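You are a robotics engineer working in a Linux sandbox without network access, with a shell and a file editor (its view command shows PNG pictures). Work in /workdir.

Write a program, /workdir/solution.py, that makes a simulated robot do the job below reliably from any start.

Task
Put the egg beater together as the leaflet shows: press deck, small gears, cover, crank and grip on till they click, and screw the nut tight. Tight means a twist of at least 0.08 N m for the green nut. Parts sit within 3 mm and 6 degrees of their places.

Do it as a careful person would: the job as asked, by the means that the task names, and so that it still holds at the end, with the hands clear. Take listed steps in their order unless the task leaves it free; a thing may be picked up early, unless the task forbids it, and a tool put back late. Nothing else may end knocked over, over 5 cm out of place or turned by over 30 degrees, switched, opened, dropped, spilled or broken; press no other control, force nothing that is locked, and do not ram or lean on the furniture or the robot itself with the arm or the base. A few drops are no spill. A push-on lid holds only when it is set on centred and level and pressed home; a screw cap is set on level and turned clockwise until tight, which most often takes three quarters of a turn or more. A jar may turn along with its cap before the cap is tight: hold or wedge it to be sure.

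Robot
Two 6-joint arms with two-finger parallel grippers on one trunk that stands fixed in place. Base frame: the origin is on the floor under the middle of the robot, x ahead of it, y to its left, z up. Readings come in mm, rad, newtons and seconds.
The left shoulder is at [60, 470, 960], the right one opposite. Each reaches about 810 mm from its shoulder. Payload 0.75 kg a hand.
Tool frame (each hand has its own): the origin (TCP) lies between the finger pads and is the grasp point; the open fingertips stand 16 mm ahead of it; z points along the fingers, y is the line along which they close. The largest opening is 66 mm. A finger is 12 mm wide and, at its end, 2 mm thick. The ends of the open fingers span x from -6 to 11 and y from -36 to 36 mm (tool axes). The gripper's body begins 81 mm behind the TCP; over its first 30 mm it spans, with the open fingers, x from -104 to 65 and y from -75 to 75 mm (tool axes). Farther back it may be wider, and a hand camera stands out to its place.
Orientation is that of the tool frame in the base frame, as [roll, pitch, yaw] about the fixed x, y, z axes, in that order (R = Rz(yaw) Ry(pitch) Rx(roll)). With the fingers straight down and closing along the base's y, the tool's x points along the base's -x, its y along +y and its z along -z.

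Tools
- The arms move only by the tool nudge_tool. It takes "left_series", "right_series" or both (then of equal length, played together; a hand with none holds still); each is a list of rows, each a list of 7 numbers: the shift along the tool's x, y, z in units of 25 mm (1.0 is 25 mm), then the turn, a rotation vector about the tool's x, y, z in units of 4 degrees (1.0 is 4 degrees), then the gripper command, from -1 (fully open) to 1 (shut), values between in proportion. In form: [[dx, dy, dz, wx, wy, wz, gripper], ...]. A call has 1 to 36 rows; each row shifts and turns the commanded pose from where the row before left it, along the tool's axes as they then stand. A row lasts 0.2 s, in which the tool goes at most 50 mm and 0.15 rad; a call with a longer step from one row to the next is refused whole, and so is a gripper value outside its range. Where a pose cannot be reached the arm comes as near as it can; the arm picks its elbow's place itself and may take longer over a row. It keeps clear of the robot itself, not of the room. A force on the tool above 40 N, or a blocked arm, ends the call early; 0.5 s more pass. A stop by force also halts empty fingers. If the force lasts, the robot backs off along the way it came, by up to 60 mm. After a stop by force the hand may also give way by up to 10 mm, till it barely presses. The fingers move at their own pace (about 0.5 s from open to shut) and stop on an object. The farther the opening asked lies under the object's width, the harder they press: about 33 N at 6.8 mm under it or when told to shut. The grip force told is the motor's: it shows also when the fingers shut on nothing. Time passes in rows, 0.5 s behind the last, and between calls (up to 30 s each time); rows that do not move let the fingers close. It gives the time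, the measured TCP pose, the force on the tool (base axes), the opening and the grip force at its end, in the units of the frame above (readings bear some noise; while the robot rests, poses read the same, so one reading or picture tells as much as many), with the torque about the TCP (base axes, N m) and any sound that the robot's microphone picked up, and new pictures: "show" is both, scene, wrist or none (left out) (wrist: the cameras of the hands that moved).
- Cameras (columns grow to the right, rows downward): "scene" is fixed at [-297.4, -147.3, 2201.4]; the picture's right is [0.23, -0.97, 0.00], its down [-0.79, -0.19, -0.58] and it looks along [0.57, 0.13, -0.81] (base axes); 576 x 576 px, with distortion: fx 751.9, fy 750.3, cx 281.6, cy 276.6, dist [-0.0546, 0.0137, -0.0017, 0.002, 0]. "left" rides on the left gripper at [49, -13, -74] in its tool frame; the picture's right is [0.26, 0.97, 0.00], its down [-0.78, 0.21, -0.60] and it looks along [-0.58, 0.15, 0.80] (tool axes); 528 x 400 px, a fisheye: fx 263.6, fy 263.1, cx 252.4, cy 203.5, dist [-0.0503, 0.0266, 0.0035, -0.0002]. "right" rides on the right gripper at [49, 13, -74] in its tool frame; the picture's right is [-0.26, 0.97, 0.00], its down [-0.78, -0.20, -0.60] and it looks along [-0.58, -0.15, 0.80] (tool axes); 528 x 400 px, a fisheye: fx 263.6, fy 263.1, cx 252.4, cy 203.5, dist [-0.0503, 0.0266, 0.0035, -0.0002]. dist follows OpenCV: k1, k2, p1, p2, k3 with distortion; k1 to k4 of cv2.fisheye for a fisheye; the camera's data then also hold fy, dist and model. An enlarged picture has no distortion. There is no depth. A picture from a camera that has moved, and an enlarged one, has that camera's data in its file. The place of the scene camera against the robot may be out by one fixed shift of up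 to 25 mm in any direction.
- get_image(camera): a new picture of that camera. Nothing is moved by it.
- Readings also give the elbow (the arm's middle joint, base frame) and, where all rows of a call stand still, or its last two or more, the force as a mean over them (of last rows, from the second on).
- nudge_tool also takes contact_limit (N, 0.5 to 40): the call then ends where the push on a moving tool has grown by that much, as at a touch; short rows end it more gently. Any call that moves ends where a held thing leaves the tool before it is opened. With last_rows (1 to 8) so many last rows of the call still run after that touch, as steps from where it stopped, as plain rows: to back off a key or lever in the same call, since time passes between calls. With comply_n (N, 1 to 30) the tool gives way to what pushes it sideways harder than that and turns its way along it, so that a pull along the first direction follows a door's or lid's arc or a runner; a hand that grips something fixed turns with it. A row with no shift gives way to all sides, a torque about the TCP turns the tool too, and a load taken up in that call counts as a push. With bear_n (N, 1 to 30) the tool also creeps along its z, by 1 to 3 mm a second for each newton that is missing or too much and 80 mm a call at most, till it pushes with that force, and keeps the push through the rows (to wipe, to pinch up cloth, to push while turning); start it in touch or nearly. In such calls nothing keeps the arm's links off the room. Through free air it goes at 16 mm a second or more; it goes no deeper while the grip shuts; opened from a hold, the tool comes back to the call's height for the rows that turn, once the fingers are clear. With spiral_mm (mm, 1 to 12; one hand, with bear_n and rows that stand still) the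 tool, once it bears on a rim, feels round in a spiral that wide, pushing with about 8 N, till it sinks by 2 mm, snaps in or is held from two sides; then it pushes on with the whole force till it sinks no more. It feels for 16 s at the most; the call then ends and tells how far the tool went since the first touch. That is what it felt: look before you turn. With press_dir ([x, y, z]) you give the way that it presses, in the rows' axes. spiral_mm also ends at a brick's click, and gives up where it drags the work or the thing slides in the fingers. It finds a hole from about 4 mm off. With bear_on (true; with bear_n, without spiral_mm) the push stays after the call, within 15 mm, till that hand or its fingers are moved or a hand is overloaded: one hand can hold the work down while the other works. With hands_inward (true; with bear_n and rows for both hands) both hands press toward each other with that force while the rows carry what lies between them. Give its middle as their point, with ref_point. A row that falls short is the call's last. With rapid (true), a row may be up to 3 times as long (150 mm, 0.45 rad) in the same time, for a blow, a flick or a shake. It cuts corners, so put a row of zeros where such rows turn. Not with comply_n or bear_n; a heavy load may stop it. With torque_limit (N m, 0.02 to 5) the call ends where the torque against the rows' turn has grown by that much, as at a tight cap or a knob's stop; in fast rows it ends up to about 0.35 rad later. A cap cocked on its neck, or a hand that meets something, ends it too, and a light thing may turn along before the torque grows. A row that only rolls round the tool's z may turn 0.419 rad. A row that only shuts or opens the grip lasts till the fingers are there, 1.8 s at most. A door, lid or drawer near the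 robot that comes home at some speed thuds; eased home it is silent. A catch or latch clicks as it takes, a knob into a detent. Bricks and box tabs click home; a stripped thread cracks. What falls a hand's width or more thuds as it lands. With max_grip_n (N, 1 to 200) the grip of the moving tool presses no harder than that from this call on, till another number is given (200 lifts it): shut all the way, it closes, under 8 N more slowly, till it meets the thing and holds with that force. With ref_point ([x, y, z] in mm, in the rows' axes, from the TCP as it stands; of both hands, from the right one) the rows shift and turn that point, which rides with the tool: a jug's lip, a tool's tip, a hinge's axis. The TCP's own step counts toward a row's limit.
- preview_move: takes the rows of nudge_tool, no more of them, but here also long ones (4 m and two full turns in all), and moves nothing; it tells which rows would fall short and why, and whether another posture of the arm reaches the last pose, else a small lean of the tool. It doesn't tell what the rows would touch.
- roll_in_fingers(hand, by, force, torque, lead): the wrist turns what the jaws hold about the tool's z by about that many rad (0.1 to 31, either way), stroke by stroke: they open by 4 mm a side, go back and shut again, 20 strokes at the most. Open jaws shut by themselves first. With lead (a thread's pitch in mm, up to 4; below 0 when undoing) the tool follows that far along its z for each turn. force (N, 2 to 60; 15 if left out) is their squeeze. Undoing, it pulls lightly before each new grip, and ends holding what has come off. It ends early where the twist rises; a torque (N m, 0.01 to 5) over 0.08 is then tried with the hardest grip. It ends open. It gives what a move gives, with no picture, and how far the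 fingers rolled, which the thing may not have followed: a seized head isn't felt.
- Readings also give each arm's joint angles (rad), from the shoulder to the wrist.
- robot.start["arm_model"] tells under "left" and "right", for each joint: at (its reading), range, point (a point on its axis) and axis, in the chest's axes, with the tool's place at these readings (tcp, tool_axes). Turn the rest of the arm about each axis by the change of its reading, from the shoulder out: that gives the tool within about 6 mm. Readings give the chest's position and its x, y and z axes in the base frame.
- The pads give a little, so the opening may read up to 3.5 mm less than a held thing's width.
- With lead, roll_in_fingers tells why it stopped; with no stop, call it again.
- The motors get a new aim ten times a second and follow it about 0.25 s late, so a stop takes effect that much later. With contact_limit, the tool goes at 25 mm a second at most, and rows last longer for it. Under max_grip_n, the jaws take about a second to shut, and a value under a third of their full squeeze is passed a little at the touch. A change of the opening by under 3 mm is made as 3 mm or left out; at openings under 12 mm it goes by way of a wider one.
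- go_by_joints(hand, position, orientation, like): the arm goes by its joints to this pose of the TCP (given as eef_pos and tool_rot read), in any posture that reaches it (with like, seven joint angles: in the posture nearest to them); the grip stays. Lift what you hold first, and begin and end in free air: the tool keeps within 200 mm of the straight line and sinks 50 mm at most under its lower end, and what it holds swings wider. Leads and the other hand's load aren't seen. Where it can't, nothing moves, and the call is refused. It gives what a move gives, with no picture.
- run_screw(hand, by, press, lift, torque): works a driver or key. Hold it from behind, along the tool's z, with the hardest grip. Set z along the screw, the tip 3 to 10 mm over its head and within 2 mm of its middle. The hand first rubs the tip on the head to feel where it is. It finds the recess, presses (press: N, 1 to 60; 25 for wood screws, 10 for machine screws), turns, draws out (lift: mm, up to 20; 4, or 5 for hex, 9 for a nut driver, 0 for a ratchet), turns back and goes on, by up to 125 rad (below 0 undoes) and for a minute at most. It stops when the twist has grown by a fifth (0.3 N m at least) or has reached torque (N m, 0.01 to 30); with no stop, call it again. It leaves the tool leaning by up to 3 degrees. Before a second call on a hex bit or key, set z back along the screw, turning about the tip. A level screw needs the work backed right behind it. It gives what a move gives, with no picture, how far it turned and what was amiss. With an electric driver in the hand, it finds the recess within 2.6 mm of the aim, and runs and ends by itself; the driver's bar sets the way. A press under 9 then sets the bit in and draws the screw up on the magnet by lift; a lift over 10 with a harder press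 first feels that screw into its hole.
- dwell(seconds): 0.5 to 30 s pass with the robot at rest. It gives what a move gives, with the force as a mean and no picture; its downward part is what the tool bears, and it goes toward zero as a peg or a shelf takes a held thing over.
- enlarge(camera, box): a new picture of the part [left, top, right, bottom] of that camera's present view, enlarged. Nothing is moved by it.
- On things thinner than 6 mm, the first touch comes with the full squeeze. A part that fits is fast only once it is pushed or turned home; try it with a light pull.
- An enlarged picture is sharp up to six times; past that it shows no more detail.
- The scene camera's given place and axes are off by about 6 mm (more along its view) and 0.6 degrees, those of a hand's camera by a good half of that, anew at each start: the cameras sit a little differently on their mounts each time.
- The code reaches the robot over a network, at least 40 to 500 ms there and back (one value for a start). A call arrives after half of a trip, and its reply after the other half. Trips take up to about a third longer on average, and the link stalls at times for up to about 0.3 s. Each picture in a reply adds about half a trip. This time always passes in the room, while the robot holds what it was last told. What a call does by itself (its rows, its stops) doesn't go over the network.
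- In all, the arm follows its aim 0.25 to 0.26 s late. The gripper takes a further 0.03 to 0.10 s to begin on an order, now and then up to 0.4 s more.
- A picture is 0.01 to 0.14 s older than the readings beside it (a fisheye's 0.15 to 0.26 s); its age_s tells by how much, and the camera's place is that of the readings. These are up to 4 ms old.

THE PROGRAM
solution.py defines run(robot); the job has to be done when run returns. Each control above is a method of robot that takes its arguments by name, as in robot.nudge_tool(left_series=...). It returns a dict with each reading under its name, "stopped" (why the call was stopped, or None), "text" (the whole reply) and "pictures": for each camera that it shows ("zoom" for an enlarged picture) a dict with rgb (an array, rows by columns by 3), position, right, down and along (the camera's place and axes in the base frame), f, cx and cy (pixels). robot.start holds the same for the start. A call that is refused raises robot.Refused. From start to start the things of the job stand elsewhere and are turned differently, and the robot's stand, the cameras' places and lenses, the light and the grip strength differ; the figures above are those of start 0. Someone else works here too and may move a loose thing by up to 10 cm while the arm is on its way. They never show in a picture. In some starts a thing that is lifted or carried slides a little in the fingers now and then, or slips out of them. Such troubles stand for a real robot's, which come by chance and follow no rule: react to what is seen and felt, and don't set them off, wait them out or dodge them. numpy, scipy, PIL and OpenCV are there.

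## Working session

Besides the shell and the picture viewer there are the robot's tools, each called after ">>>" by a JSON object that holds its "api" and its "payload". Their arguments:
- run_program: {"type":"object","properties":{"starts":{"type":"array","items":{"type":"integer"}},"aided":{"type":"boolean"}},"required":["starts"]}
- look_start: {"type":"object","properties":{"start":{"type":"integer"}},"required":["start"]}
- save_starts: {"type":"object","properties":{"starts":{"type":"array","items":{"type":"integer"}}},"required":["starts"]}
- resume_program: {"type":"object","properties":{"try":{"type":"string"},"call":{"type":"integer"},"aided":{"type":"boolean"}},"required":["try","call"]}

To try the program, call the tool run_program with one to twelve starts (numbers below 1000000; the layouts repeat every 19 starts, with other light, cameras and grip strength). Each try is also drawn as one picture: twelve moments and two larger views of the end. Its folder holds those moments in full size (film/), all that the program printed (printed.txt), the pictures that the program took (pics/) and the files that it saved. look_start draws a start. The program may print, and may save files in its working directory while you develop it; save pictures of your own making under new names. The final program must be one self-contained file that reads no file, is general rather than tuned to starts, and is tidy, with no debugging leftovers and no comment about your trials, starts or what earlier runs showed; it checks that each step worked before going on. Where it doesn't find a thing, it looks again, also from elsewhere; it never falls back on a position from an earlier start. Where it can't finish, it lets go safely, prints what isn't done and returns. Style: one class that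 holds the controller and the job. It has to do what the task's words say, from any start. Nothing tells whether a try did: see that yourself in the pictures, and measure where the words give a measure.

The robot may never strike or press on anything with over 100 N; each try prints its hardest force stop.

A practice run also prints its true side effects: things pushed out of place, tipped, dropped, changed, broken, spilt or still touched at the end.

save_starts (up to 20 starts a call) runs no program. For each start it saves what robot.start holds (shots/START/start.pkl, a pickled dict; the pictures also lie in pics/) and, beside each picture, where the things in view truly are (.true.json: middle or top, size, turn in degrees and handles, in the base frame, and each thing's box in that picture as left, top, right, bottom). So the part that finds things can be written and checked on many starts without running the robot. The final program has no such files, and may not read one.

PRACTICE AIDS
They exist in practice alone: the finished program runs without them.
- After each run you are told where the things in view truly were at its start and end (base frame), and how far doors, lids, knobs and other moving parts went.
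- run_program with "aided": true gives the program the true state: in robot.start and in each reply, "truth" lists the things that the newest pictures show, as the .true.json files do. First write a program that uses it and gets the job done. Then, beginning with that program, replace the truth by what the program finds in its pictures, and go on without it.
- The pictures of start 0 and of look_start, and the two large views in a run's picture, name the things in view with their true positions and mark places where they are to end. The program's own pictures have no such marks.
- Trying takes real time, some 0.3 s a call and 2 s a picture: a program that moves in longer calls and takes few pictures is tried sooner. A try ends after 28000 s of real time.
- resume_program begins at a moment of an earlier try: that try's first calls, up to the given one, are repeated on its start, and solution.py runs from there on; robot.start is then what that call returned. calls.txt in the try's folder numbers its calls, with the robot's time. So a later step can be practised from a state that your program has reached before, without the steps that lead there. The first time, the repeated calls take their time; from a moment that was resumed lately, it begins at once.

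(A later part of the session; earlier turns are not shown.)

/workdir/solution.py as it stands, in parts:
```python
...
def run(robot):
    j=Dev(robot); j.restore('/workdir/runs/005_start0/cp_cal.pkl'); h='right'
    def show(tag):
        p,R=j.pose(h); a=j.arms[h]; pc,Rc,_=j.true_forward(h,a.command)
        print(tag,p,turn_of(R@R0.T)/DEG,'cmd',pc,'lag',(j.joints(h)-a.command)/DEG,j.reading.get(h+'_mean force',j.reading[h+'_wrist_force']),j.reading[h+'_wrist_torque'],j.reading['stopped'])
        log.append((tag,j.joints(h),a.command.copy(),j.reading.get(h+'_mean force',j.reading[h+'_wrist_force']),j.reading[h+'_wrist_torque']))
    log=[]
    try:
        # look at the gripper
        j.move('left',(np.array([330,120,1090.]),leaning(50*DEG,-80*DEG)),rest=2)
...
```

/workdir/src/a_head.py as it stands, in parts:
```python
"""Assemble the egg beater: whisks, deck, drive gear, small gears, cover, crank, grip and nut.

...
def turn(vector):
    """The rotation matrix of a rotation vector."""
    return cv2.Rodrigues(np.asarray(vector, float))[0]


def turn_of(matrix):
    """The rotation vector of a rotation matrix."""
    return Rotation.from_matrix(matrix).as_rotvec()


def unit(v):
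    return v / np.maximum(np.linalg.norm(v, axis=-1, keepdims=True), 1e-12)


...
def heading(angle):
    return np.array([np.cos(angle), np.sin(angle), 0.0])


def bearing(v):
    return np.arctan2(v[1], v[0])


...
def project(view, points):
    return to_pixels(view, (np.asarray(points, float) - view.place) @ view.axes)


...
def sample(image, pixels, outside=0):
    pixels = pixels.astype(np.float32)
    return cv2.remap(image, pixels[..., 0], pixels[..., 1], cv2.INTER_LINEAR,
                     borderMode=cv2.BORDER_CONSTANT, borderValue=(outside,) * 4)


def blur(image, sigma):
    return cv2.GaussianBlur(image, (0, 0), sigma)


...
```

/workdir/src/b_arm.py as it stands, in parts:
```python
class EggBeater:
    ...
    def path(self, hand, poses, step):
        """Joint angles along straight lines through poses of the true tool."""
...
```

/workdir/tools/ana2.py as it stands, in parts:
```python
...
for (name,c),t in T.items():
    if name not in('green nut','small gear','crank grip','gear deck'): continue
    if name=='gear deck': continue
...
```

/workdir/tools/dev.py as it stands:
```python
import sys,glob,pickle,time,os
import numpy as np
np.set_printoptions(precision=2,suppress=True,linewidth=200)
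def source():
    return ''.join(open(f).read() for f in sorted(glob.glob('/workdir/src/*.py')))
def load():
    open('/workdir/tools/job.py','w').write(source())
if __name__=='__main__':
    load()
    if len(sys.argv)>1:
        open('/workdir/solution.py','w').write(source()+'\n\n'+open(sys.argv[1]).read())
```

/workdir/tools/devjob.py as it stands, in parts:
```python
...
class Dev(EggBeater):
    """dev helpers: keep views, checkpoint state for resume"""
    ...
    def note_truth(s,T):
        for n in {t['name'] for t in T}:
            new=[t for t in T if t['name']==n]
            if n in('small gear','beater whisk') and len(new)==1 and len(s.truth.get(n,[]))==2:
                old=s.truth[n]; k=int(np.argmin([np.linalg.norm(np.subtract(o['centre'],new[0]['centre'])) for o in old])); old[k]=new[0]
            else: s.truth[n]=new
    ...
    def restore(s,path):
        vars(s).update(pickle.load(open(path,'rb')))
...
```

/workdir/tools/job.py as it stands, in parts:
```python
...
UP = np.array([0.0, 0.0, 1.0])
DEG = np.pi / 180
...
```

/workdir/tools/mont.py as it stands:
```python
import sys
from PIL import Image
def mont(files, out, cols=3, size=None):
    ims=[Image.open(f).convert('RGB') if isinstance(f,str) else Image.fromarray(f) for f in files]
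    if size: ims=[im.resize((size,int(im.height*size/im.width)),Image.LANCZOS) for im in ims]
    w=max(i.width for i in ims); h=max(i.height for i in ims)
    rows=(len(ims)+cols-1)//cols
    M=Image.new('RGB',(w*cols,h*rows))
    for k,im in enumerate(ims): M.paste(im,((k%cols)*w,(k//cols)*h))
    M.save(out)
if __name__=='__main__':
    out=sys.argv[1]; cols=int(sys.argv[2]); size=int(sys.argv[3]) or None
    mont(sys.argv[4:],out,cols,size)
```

```bash
cd /workdir
cat > src/a_shapes.py <<'EOF'

def shape(lathes=(), rings=(), blocks=(), lines=()):
    """A part's outline, with its origin in the middle of its foot.

    lathes: (x, y, [(radius, z), ...]), turned solids that show edges and hide things.
    rings: (x, y, radius, z), further circular edges.
    blocks: (x, y, radius, low z, high z), cylinders that only hide things.
    lines: (start, end), straight edges.
    """
    rings, blocks, cones = list(rings), list(blocks), []
    for x, y, profile in lathes:
        rings += [(x, y, r, z) for r, z in profile]
        for (r0, z0), (r1, z1) in zip(profile, profile[1:]):
            if z1 - z0 > 0.3:
                cones.append((x, y, r0, z0, r1, z1))
                blocks.append((x, y, min(r0, r1), z0, z1))
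    return Record(rings=rings, cones=cones, blocks=np.array(blocks, float), lines=list(lines))


SPACING = 27.0
SIDES = (-SPACING, SPACING)
SHAPES = {
    "jar": shape([(0, y, [(8, 6), (8, 9), (2, 9), (2, 21)]) for y in SIDES],
                 [(0, 0, 64, 0), (0, 0, 64, 4), (0, 0, 64, 92), (0, 0, 61, 92)]),
    "whisk": shape([(0, 0, [(5.5, 0), (5.5, 14), (3, 17), (3, 106), (1.8, 108)])]),
    "deck": shape([(0, 0, [(60, 0), (60, 5), (66, 5), (66, 9)]), (0, 0, [(47, 9), (47, 13)]),
                   (0, 0, [(5, 9), (5, 58), (3, 60), (3, 71)])],
                  [(0, y, 3.5, 9) for y in SIDES] + [(0, 0, 44, 13)]),
    "drive": shape([(0, 0, [(9.5, 8), (9.5, 34), (8.8, 34.7), (8, 34.7), (8, 45.3), (7.3, 46)])],
                   [(0, 0, 5.3, 46)], [(0, 0, 19, 0, 8)]),
    "gear": shape([(0, 0, [(6.5, 9), (6.5, 18)])], [(0, 0, 3, 18)], [(0, 0, 9, 0, 9)]),
    "cover": shape([(0, 0, [(51, 0), (51, 22), (50, 23), (15, 23), (15, 32), (14, 33)])], [(0, 0, 10, 33)]),
    "crank": shape([(0, 0, [(14, 0), (14, 11)]), (50, 0, [(3, 8), (3, 26)])], [(0, 0, 8.2, 11)]),
    "grip": shape([(0, 0, [(9, 0), (9, 21), (10.5, 26), (9, 30)])]),
    "nut": shape([(0, 0, [(12.5, 0), (12.5, 13), (9.5, 16)])]),
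}


def part(kind, place, axes=np.eye(3)):
    return Record(kind=kind, place=np.array(place, float), axes=np.array(axes, float))


def outline(thing, eye, gap):
    """Points along a part's edges as seen from the eye, their tangents and their edge numbers."""
    model = SHAPES[thing.kind]
    eye = (eye - thing.place) @ thing.axes
    lines = list(model.lines)
    for x, y, r0, z0, r1, z1 in model.cones:
        toward = eye - [x, y, z0]
        cosine = (r0 + (r1 - r0) / (z1 - z0) * toward[2]) / np.hypot(*toward[:2])
        for side in (-1, 1):
            out = heading(bearing(toward) + side * np.arccos(np.clip(cosine, -1, 1)))
            ends = [x, y, z0] + r0 * out, [x, y, z1] + r1 * out
            lines.append(ends[::side] if abs(cosine) < 0.9 else None)
    pieces = []
    for number, (x, y, radius, z) in enumerate(model.rings):
        angles = np.linspace(0, 2 * np.pi, max(8, int(2 * np.pi * radius / gap)), endpoint=False)
        out = np.c_[np.cos(angles), np.sin(angles), 0 * angles]
        pieces.append(([x, y, z] + radius * out, np.cross(UP, out), np.full(len(out), number)))
    for number, line in enumerate(lines, len(model.rings)):
        if line is not None:
            start, span = np.array(line[0]), np.subtract(line[1], line[0])
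            count = int(np.linalg.norm(span) / gap)
            pieces.append((start + span * (np.arange(count)[:, None] + 0.5) / max(count, 1),
                           np.tile(unit(span), (count, 1)), np.full(count, number)))
    points, tangents, numbers = map(np.concatenate, zip(*pieces))
    return thing.place + points @ thing.axes.T, tangents @ thing.axes.T, numbers


def hidden_by(thing, points, eye):
    """Which points a part hides from the eye."""
    start = (points - thing.place) @ thing.axes
    ray = (eye - points) @ thing.axes + 1e-9
    hidden = np.zeros(len(points), bool)
    for x, y, radius, low, high in SHAPES[thing.kind].blocks:
        ends = (np.array([[low + 0.03], [high - 0.03]]) - start[:, 2]) / ray[:, 2]
        first, last = np.maximum(ends.min(0), 0), np.minimum(ends.max(0), 1)
        flat = start[:, :2] - [x, y]
        nearest = np.clip(-(flat * ray[:, :2]).sum(1) / (ray[:, :2] ** 2).sum(1), first, last)
        hidden |= (first < last) & (np.linalg.norm(flat + nearest[:, None] * ray[:, :2], axis=1)
                                    < radius - 0.05)
    return hidden


def hidden_by_fingers(hand, points, eye):
    """Which points the fingers of a hand, given as (TCP, axes, opening), hide from the eye."""
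    tcp, axes, opening = hand
    hidden = np.zeros(len(points), bool)
    for side in (-1, 1):
        mirror = np.array([1, side, 1])
        start = (points - tcp) @ axes * mirror - [0, opening / 2, 0]
        ray = (eye - points) @ axes * mirror
        room, rate = FINGER[:, 3] - start @ FINGER[:, :3].T, ray @ FINGER[:, :3].T + 1e-12
        first = np.where(rate < 0, room / rate, 0).max(1)
        last = np.where(rate > 0, room / rate, 1).min(1)
        hidden |= np.maximum(first, 0) < np.minimum(last, 1)
    return hidden


# One finger as half-spaces a x + b y + c z <= d, with y from its inner face outward.
FINGER = np.array([[0, -1, 0, 0.3], [0, 0, 1, 17], [0, 0, -1, 75], [0, 1, 0.5, 12],
                   [1, 0, 0.1, 13.5], [-1, 0, 0.3, 12]])


def contrast(view, sigma):
    """The picture's colour gradients, by columns and by rows."""
    cache = vars(view).setdefault("gradients", {})
    if sigma not in cache:
        smooth = blur(np.sqrt(view.rgb.astype(np.float32) + 8), sigma)
        grey = smooth.mean(2, keepdims=True)
        smooth = grey + 1.6 * (smooth - grey)
        cache[sigma] = [cv2.Sobel(smooth, cv2.CV_32F, *order, scale=sigma / 8)
                        for order in ((1, 0), (0, 1))]
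    return cache[sigma]


def edge_strength(view, pixels, normals, sigma):
    """How plainly an edge with these normals runs through these pixels, from 0 to 1."""
    by_x, by_y = (sample(image, pixels) for image in contrast(view, sigma))
    nx, ny = normals[:, None, :1], normals[:, None, 1:]
    across = ((by_x * nx + by_y * ny) ** 2).sum(2)
    along = ((by_y * nx - by_x * ny) ** 2).sum(2)
    strength = np.sqrt(np.maximum(across - 3 * along, 0))
    return strength / (strength + 0.35)


def visible_edges(view, thing, scene):
    """The edge points of a part that the view shows, with pixels, normals and numbers."""
    scale = view.focal[0] / np.linalg.norm(thing.place - view.place)
    points, tangents, numbers = outline(thing, view.place, max(5 / scale, 0.5))
    pixels = project(view, points)
    seen = ((pixels > 4) & (pixels < np.array(view.rgb.shape[1::-1]) - 5)).all(1)
    seen &= (points - view.place) @ view.axes[:, 2] > 10
    for other in scene:
        seen &= ~hidden_by(other, points, view.place)
    for hand in view.hands:
        seen &= ~hidden_by_fingers(hand, points, view.place)
    along = unit(project(view, points + 0.01 * tangents) - pixels)
    return points[seen], pixels[seen], (along[:, ::-1] * [1, -1])[seen], numbers[seen]


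def pixel_slopes(view, points):
    """How the pixels of points move with the points."""
    pixels = project(view, points)
    return np.stack([project(view, points + 0.01 * axis) - pixels for axis in np.eye(3)], -1) / 0.01


def displace(thing, shift, spin, pivot):
    rotation = turn(spin)
    thing.place = pivot + rotation @ (thing.place - pivot) + shift
    thing.axes = rotation @ thing.axes


def search(views, things, scene, reach, step=None):
    """Shift parts together, within the reach along x, y and z, to where most edges show."""
    step = step or max(0.5, max(reach) / 9)
    shifts = np.stack(np.meshgrid(*[np.arange(-int(r / step), int(r / step) + 1) * step
                                    for r in reach]), -1).reshape(-1, 3)
    score = np.zeros(len(shifts))
    for view in views:
        for thing in things:
            points, pixels, normals, _ = visible_edges(view, thing, scene)
            if len(points):
                few = slice(None, None, 1 + len(points) // 250)
                moved = pixels[few, None] + shifts @ pixel_slopes(view, points[few]).transpose(0, 2, 1)
                scale = view.focal[0] / np.linalg.norm(thing.place - view.place)
                sigma = int(np.clip(0.45 * step * scale + 0.5, 1, 4))
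                score += edge_strength(view, moved, normals[few], sigma).sum(0) * few.step
    best = shifts[np.argmax(score)]
    for thing in things:
        thing.place = thing.place + best
    return best


def fit(views, groups, scene, widths=(0.8, 0.5, 0.3, 0.2, 0.12, 0.12), slack=1.0):
    """Move groups of parts, and the views a little, until the parts' edges lie on those seen.

    A group is (parts, pivot, spreads of the shift and the turn in base axes). The share of each
    group's edges that was found in each view is returned.
    """
    spreads = np.concatenate([group[2] for group in groups]
                             + [slack * np.array([0.25] * 3 + [0.05 * DEG] * 3)] * len(views))
    total = np.zeros(len(spreads))
    found = np.zeros((len(groups), len(views), 2))
    for width in widths:
        normal, pull = np.eye(len(total)), -total
        found[:] = 0
        for v, view in enumerate(views):
            for g, (things, pivot, _) in enumerate(groups):
                for thing in things:
                    points, pixels, normals, _ = visible_edges(view, thing, scene)
                    if not len(points):
                        continue
                    slopes = np.einsum("na,nai->ni", normals, pixel_slopes(view, points))
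                    scale = np.linalg.norm(slopes, axis=1).mean()
                    offsets, weights = nearest_edges(view, pixels, normals, max(width * scale, 1.0))
                    found[g, v] += (weights > 0.15).sum(), len(points)
                    rows = np.zeros((len(points), len(total)))
                    rows[:, 6 * g:6 * g + 6] = np.c_[slopes, np.cross(points - pivot, slopes)]
                    at = 6 * (len(groups) + v)
                    rows[:, at:at + 6] = -np.c_[slopes, np.cross(points - view.place, slopes)]
                    rows *= spreads
                    weights = weights / max(width * scale, 1.5) ** 2
                    normal += (rows * weights[:, None]).T @ rows
                    pull = pull + rows.T @ (weights * offsets)
        step = np.linalg.solve(normal, pull)
        total = total + step
        step = (step * spreads).reshape(-1, 6)
        for (things, pivot, _), change in zip(groups, step):
            for thing in things:
                displace(thing, change[:3], change[3:], pivot)
        for view, change in zip(views, step[len(groups):]):
            displace(view, change[:3], change[3:], view.place)
    return found


def nearest_edges(view, pixels, normals, width):
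    """For each edge point, the offset in pixels to the edge that it most likely is, and its weight."""
    offsets = np.arange(-int(2.5 * width) - 2, int(2.5 * width) + 3, dtype=float)
    tangents = normals[:, ::-1] * [-1, 1]
    strength = np.mean([edge_strength(view, (pixels + shift * tangents)[:, None]
                                      + offsets[:, None] * normals[:, None], normals, 1)
                        for shift in (-2.0, 0.0, 2.0)], 0)
    before, middle, after = strength[:, :-2], strength[:, 1:-1], strength[:, 2:]
    peaks = (middle > before) & (middle >= after)
    fine = offsets[1:-1] + peaks * (after - before) / (2 * np.maximum(2 * middle - before - after, 1e-6))
    merit = peaks * middle * np.exp(-0.5 * (fine / width) ** 2)
    best = np.arange(len(pixels)), merit.argmax(1)
    return fine[best], merit[best]

EOF
cat >> tools/devjob.py <<'EOF'
def overlay(v,things,scene=None,k=2,flip=True):
    im=cv2.resize(v.rgb,None,fx=k,fy=k,interpolation=cv2.INTER_CUBIC)
    if not hasattr(v,'hands'): v.hands=[]
    for t in things:
        pts,px,n,num=visible_edges(v,t,scene or things)
        for p in px: cv2.circle(im,tuple(np.round(((p+.5)*k-.5)*8).astype(int)),8,(0,255,255) if t.kind not in('drive',) else (255,255,0),-1,cv2.LINE_AA,3)
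    return np.ascontiguousarray(im[::-1,::-1]) if flip and v.hand!='scene' else im
from mont import mont
EOF
cat > tools/meas.py <<'EOF'
import sys; sys.path.insert(0,'/workdir/tools')
from devjob import *
K=pickle.load(open('runs/005_start0/kept.pkl','rb')); V=K['views']; T=K['truth']
j=Dev(Record(start={})); j.restore('runs/005_start0/cp_cal.pkl')
for v in V: v.hands=[(*v.tool,v.opening)]
names=dict(drive='drive gear',gear='small gear',grip='crank grip',nut='green nut',cover='gear cover',crank='crank arm',deck='gear deck',whisk='beater whisk',jar='beating jar')
def start(kind):
    t=T[names[kind]][1 if kind=='whisk' else 0]; c=np.array(t['centre']); yaw=t['yaw']*DEG
    c[:2]+=[-0.0075*c[1]-1,0.0075*c[0]+2.5]; R=turn([0,0,yaw]); p=np.array([c[0],c[1],t['foot_top_z'][0]])
    if kind in('deck','jar'): R=turn([0,0,yaw+np.pi/2]) if kind=='jar' else turn([0,0,yaw+np.pi/2+0])
    if kind=='crank': p-=23*R[:,0]
    if kind=='grip':
        R=turn([0,0,yaw-np.pi/2])@turn([0,87*DEG,0]); p=c-15*R[:,2]
    return part(kind,p,R),[v for v in V if v.tag==names[kind].replace(' ','_')]
def shape_res(t,vs):
    m=SHAPES[t.kind]; out={}
    for v in vs:
        pts,px,n,num=visible_edges(v,t,[t]); sl=np.einsum("na,nai->ni",n,pixel_slopes(v,pts)); sc=np.linalg.norm(sl,axis=1).mean()
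        off,w=nearest_edges(v,px,n,W*sc); loc=(pts-t.place)@t.axes; sl=sl@t.axes
        for k in np.unique(num):
            s=num==k; nr=len(m.rings); nl=len(m.lines)
            if nr<=k<nr+nl: continue
            e=m.rings[k] if k<nr else m.cones[(k-nr-nl)//2]
            rad=unit((loc[s]-[e[0],e[1],0])*[1,1,0])
            out.setdefault(tuple(e),[]).append(np.c_[(sl[s]*rad).sum(1),sl[s,2]*(k<nr),off[s],w[s]])
    for e,a in out.items():
        a=np.concatenate(a); w=a[:,3].copy()
        for i in range(6):
            x=np.linalg.solve((a[:,:2]*w[:,None]).T@a[:,:2]+np.eye(2)*1,(a[:,:2]*w[:,None]).T@a[:,2]); w=a[:,3]/(1+((a[:,2]-a[:,:2]@x)/1.)**2)
        print('   ',e,'dr,dz',x,'n',len(a),'w',w.mean().round(2))
if __name__=='__main__':
    ims=[]; W=float(sys.argv[1])
    for kind in sys.argv[2:]:
        t,vs=start(kind)
        b=search(vs,[t],[t],(5,5,0)); sp=[3,3,0.01,0,0,.1] if kind!='grip' else [3,3,1,.05,.05,.1]
        if kind=='whisk': sp=[3,3,.5,.02,.02,0]
        f=fit(vs,[([t],t.place.copy(),sp)],[t],widths=(1.5,1,.8,.5,.3,.2,.2))
        print(kind,b,t.place,turn_of(t.axes)/DEG,t.axes[:,2],f[0].tolist()); shape_res(t,vs)
        ims+=[overlay(v,[t]) for v in vs]
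    mont(ims,'v/a.png',3,660)
EOF
python3 tools/dev.py; time python3 tools/meas.py 0.6 drive gear nut
```

```text
drive [5.   1.11 0.  ] [ 565.9  -329.81  900.  ] [  -0.   -0. -117.] [0. 0. 1.] [[322.0, 438.0], [306.0, 488.0], [309.0, 452.0]]
    (0, 0, 5.3, 46) dr,dz [0.02 0.07] n 143 w 0.55
    (0, 0, 9.5, 8) dr,dz [0.56 0.07] n 129 w 0.24
    (0, 0, 9.5, 34) dr,dz [0.1  0.09] n 167 w 0.31
    (0, 0, 8.8, 34.7) dr,dz [ 0.11 -0.19] n 148 w 0.14
    (0, 0, 8, 34.7) dr,dz [0.16 0.19] n 111 w 0.16
    (0, 0, 8, 45.3) dr,dz [ 0.11 -0.07] n 164 w 0.44
    (0, 0, 7.3, 46) dr,dz [0.15 0.06] n 198 w 0.28
    (0, 0, 9.5, 8, 9.5, 34) dr,dz [0.38 0.  ] n 222 w 0.2
    (0, 0, 8, 34.7, 8, 45.3) dr,dz [-0.03  0.  ] n 90 w 0.34
    (0, 0, 8, 45.3, 7.3, 46) dr,dz [0.05 0.  ] n 4 w 0.29
    (0, 0, 9.5, 34, 8.8, 34.7) dr,dz [-0.06  0.  ] n 2 w 0.71
gear [ 2.78 -0.56  0.  ] [ 406.44 -259.28  900.  ] [ 0.  0. 11.] [0. 0. 1.] [[81.0, 167.0], [78.0, 196.0], [130.0, 193.0]]
    (0, 0, 3, 18) dr,dz [0.15 0.14] n 106 w 0.34
    (0, 0, 6.5, 9) dr,dz [0.46 0.14] n 119 w 0.12
    (0, 0, 6.5, 18) dr,dz [0.51 0.13] n 231 w 0.27
    (0, 0, 6.5, 9, 6.5, 18) dr,dz [0.34 0.  ] n 100 w 0.15
nut [ 3.33 -0.56  0.  ] [ 395.76 -159.37  900.  ] [  0.     0.   -50.01] [0. 0. 1.] [[196.0, 352.0], [249.0, 381.0], [235.0, 373.0]]
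    (0, 0, 12.5, 0) dr,dz [0.04 0.27] n 220 w 0.21
    (0, 0, 12.5, 13) dr,dz [ 0.33 -0.08] n 366 w 0.15
    (0, 0, 9.5, 16) dr,dz [ 0.34 -0.04] n 342 w 0.2
    (0, 0, 12.5, 0, 12.5, 13) dr,dz [0.05 0.  ] n 146 w 0.25
    (0, 0, 12.5, 13, 9.5, 16) dr,dz [0.42 0.  ] n 32 w 0.23
real	0m5.499s
user	0m5.178s
sys	0m0.397s
```

View /workdir/v/a.png

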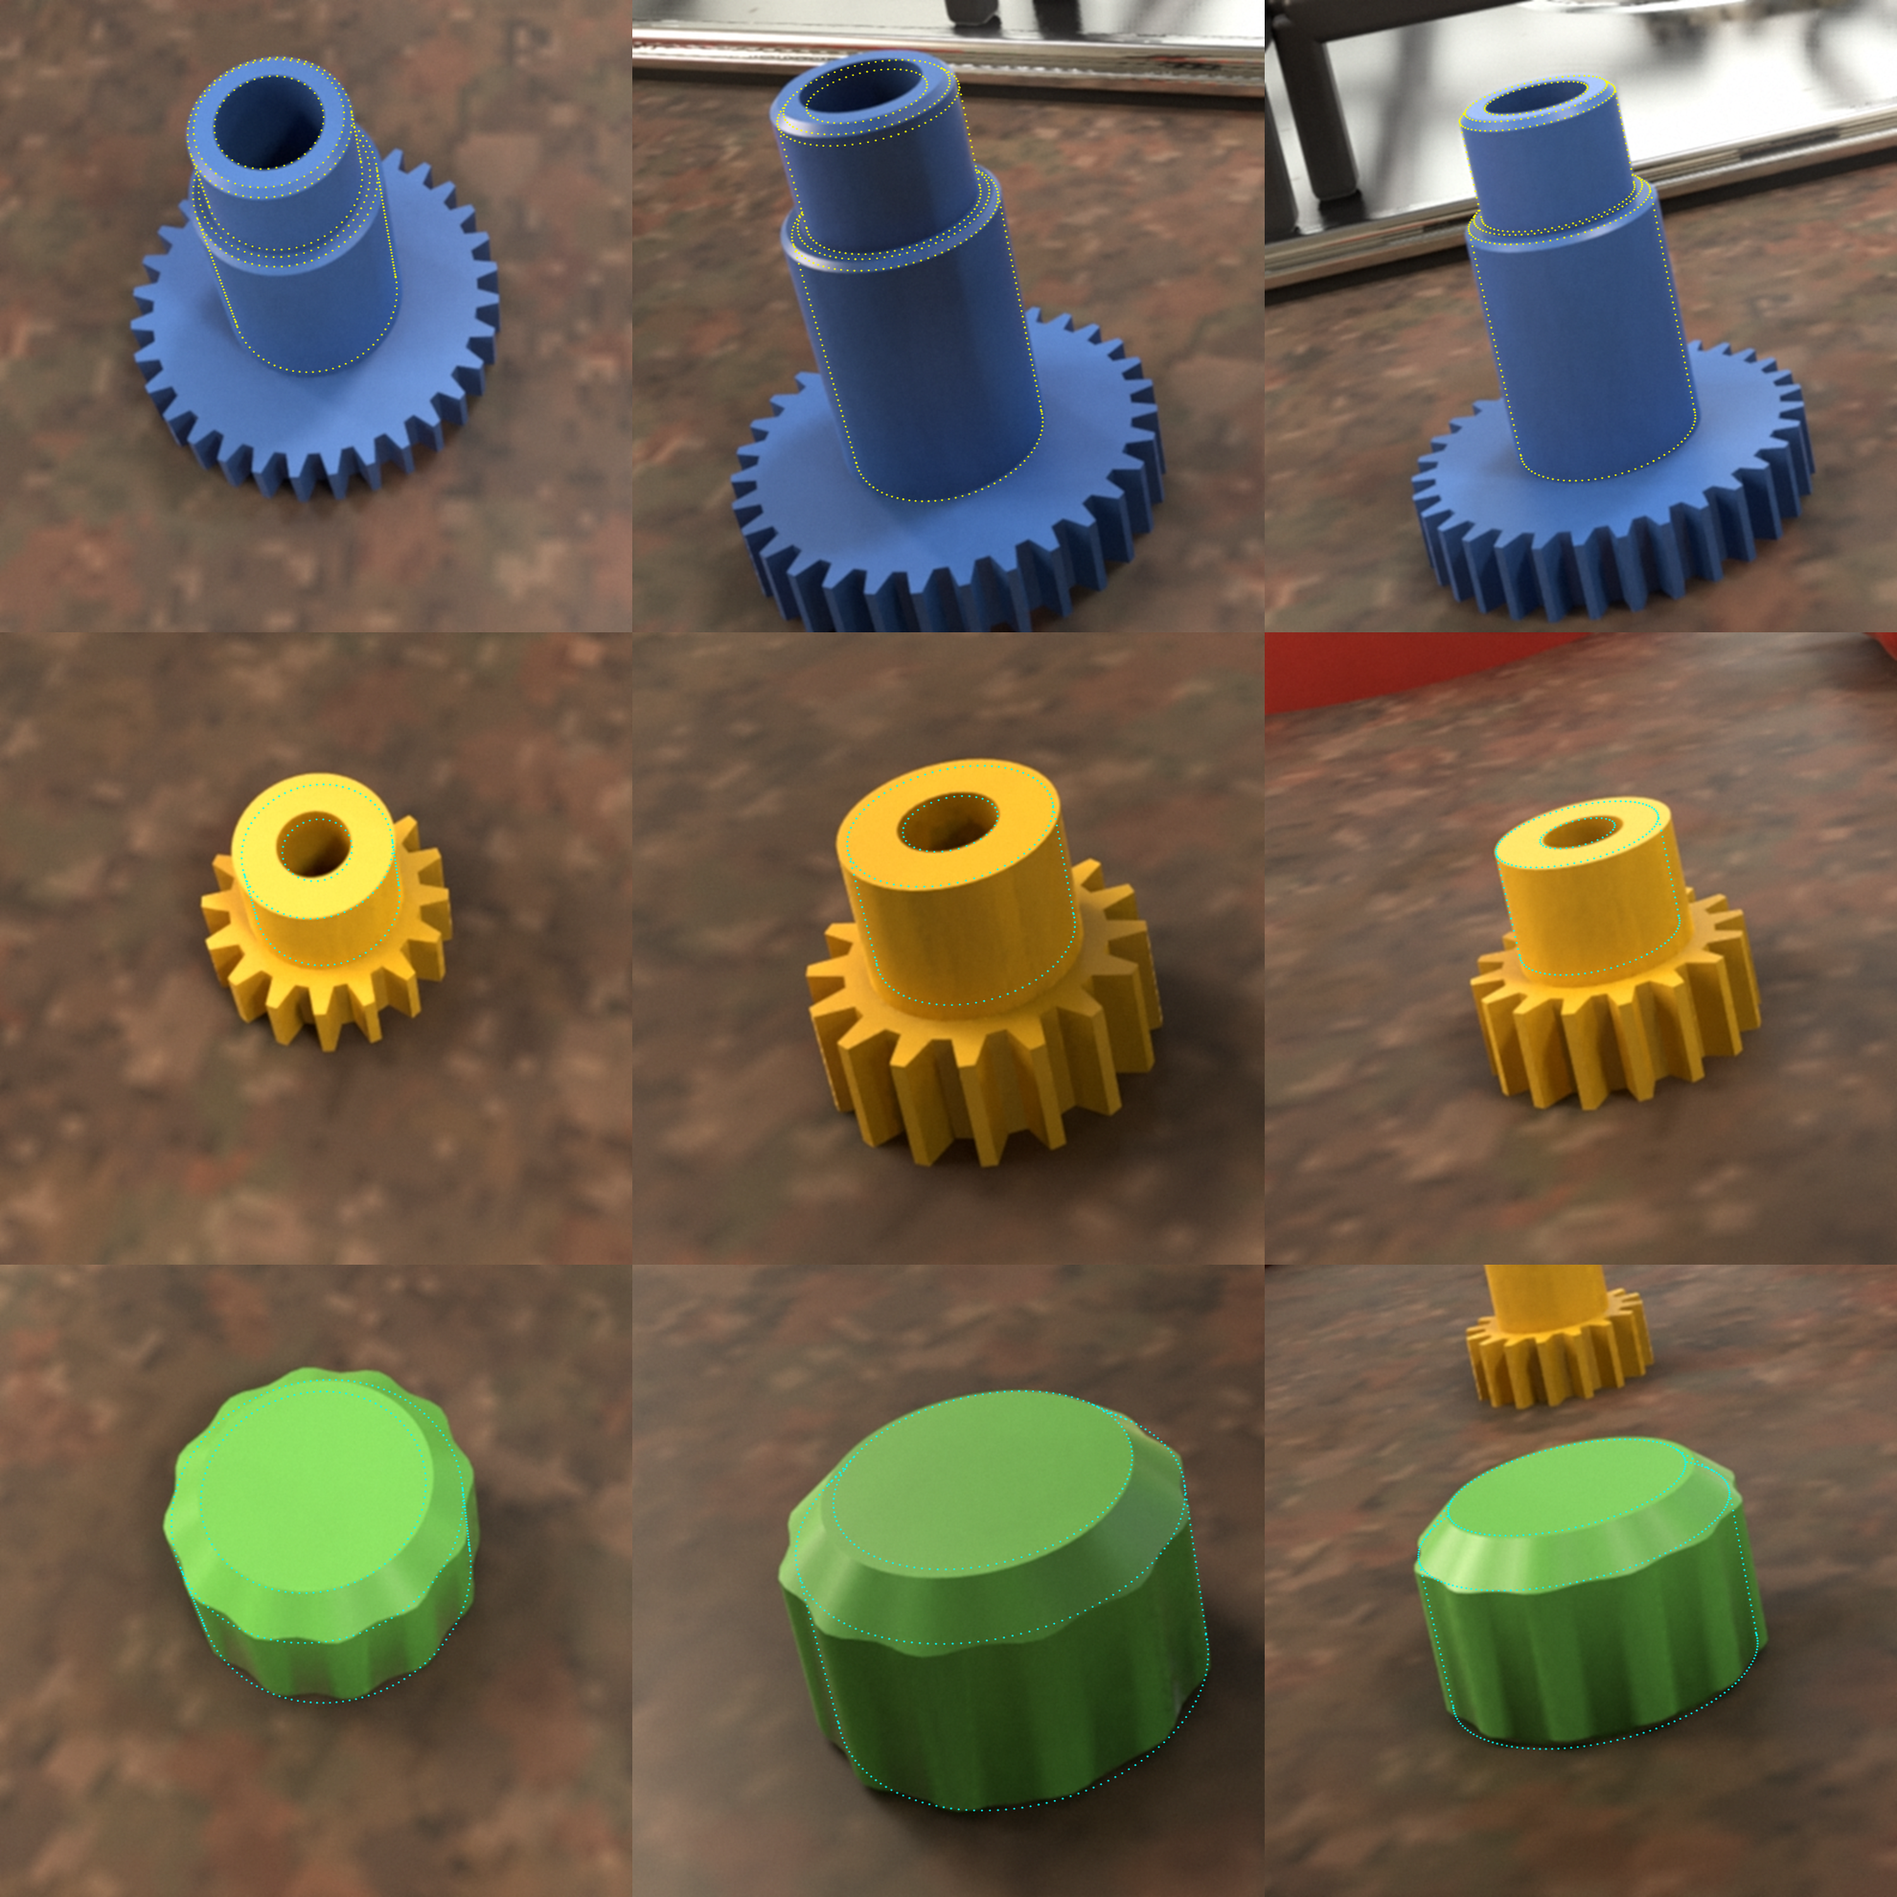

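```bash
cd /workdir && ls && wc -l src/*.py tools/*.py
```

```text
exp.py
pics
runs
shots
solution.py
src
start0
tools
v
  128 src/a_head.py
  230 src/a_shapes.py
  208 src/b_arm.py
  137 src/c_cal.py
   29 tools/ana1.py
   53 tools/ana2.py
   29 tools/ana3.py
   36 tools/base.py
   11 tools/dev.py
   48 tools/devjob.py
   57 tools/geo.py
  703 tools/job.py
   40 tools/meas.py
   13 tools/mont.py
   15 tools/t1.py
   13 tools/tab.py
 1750 total
```

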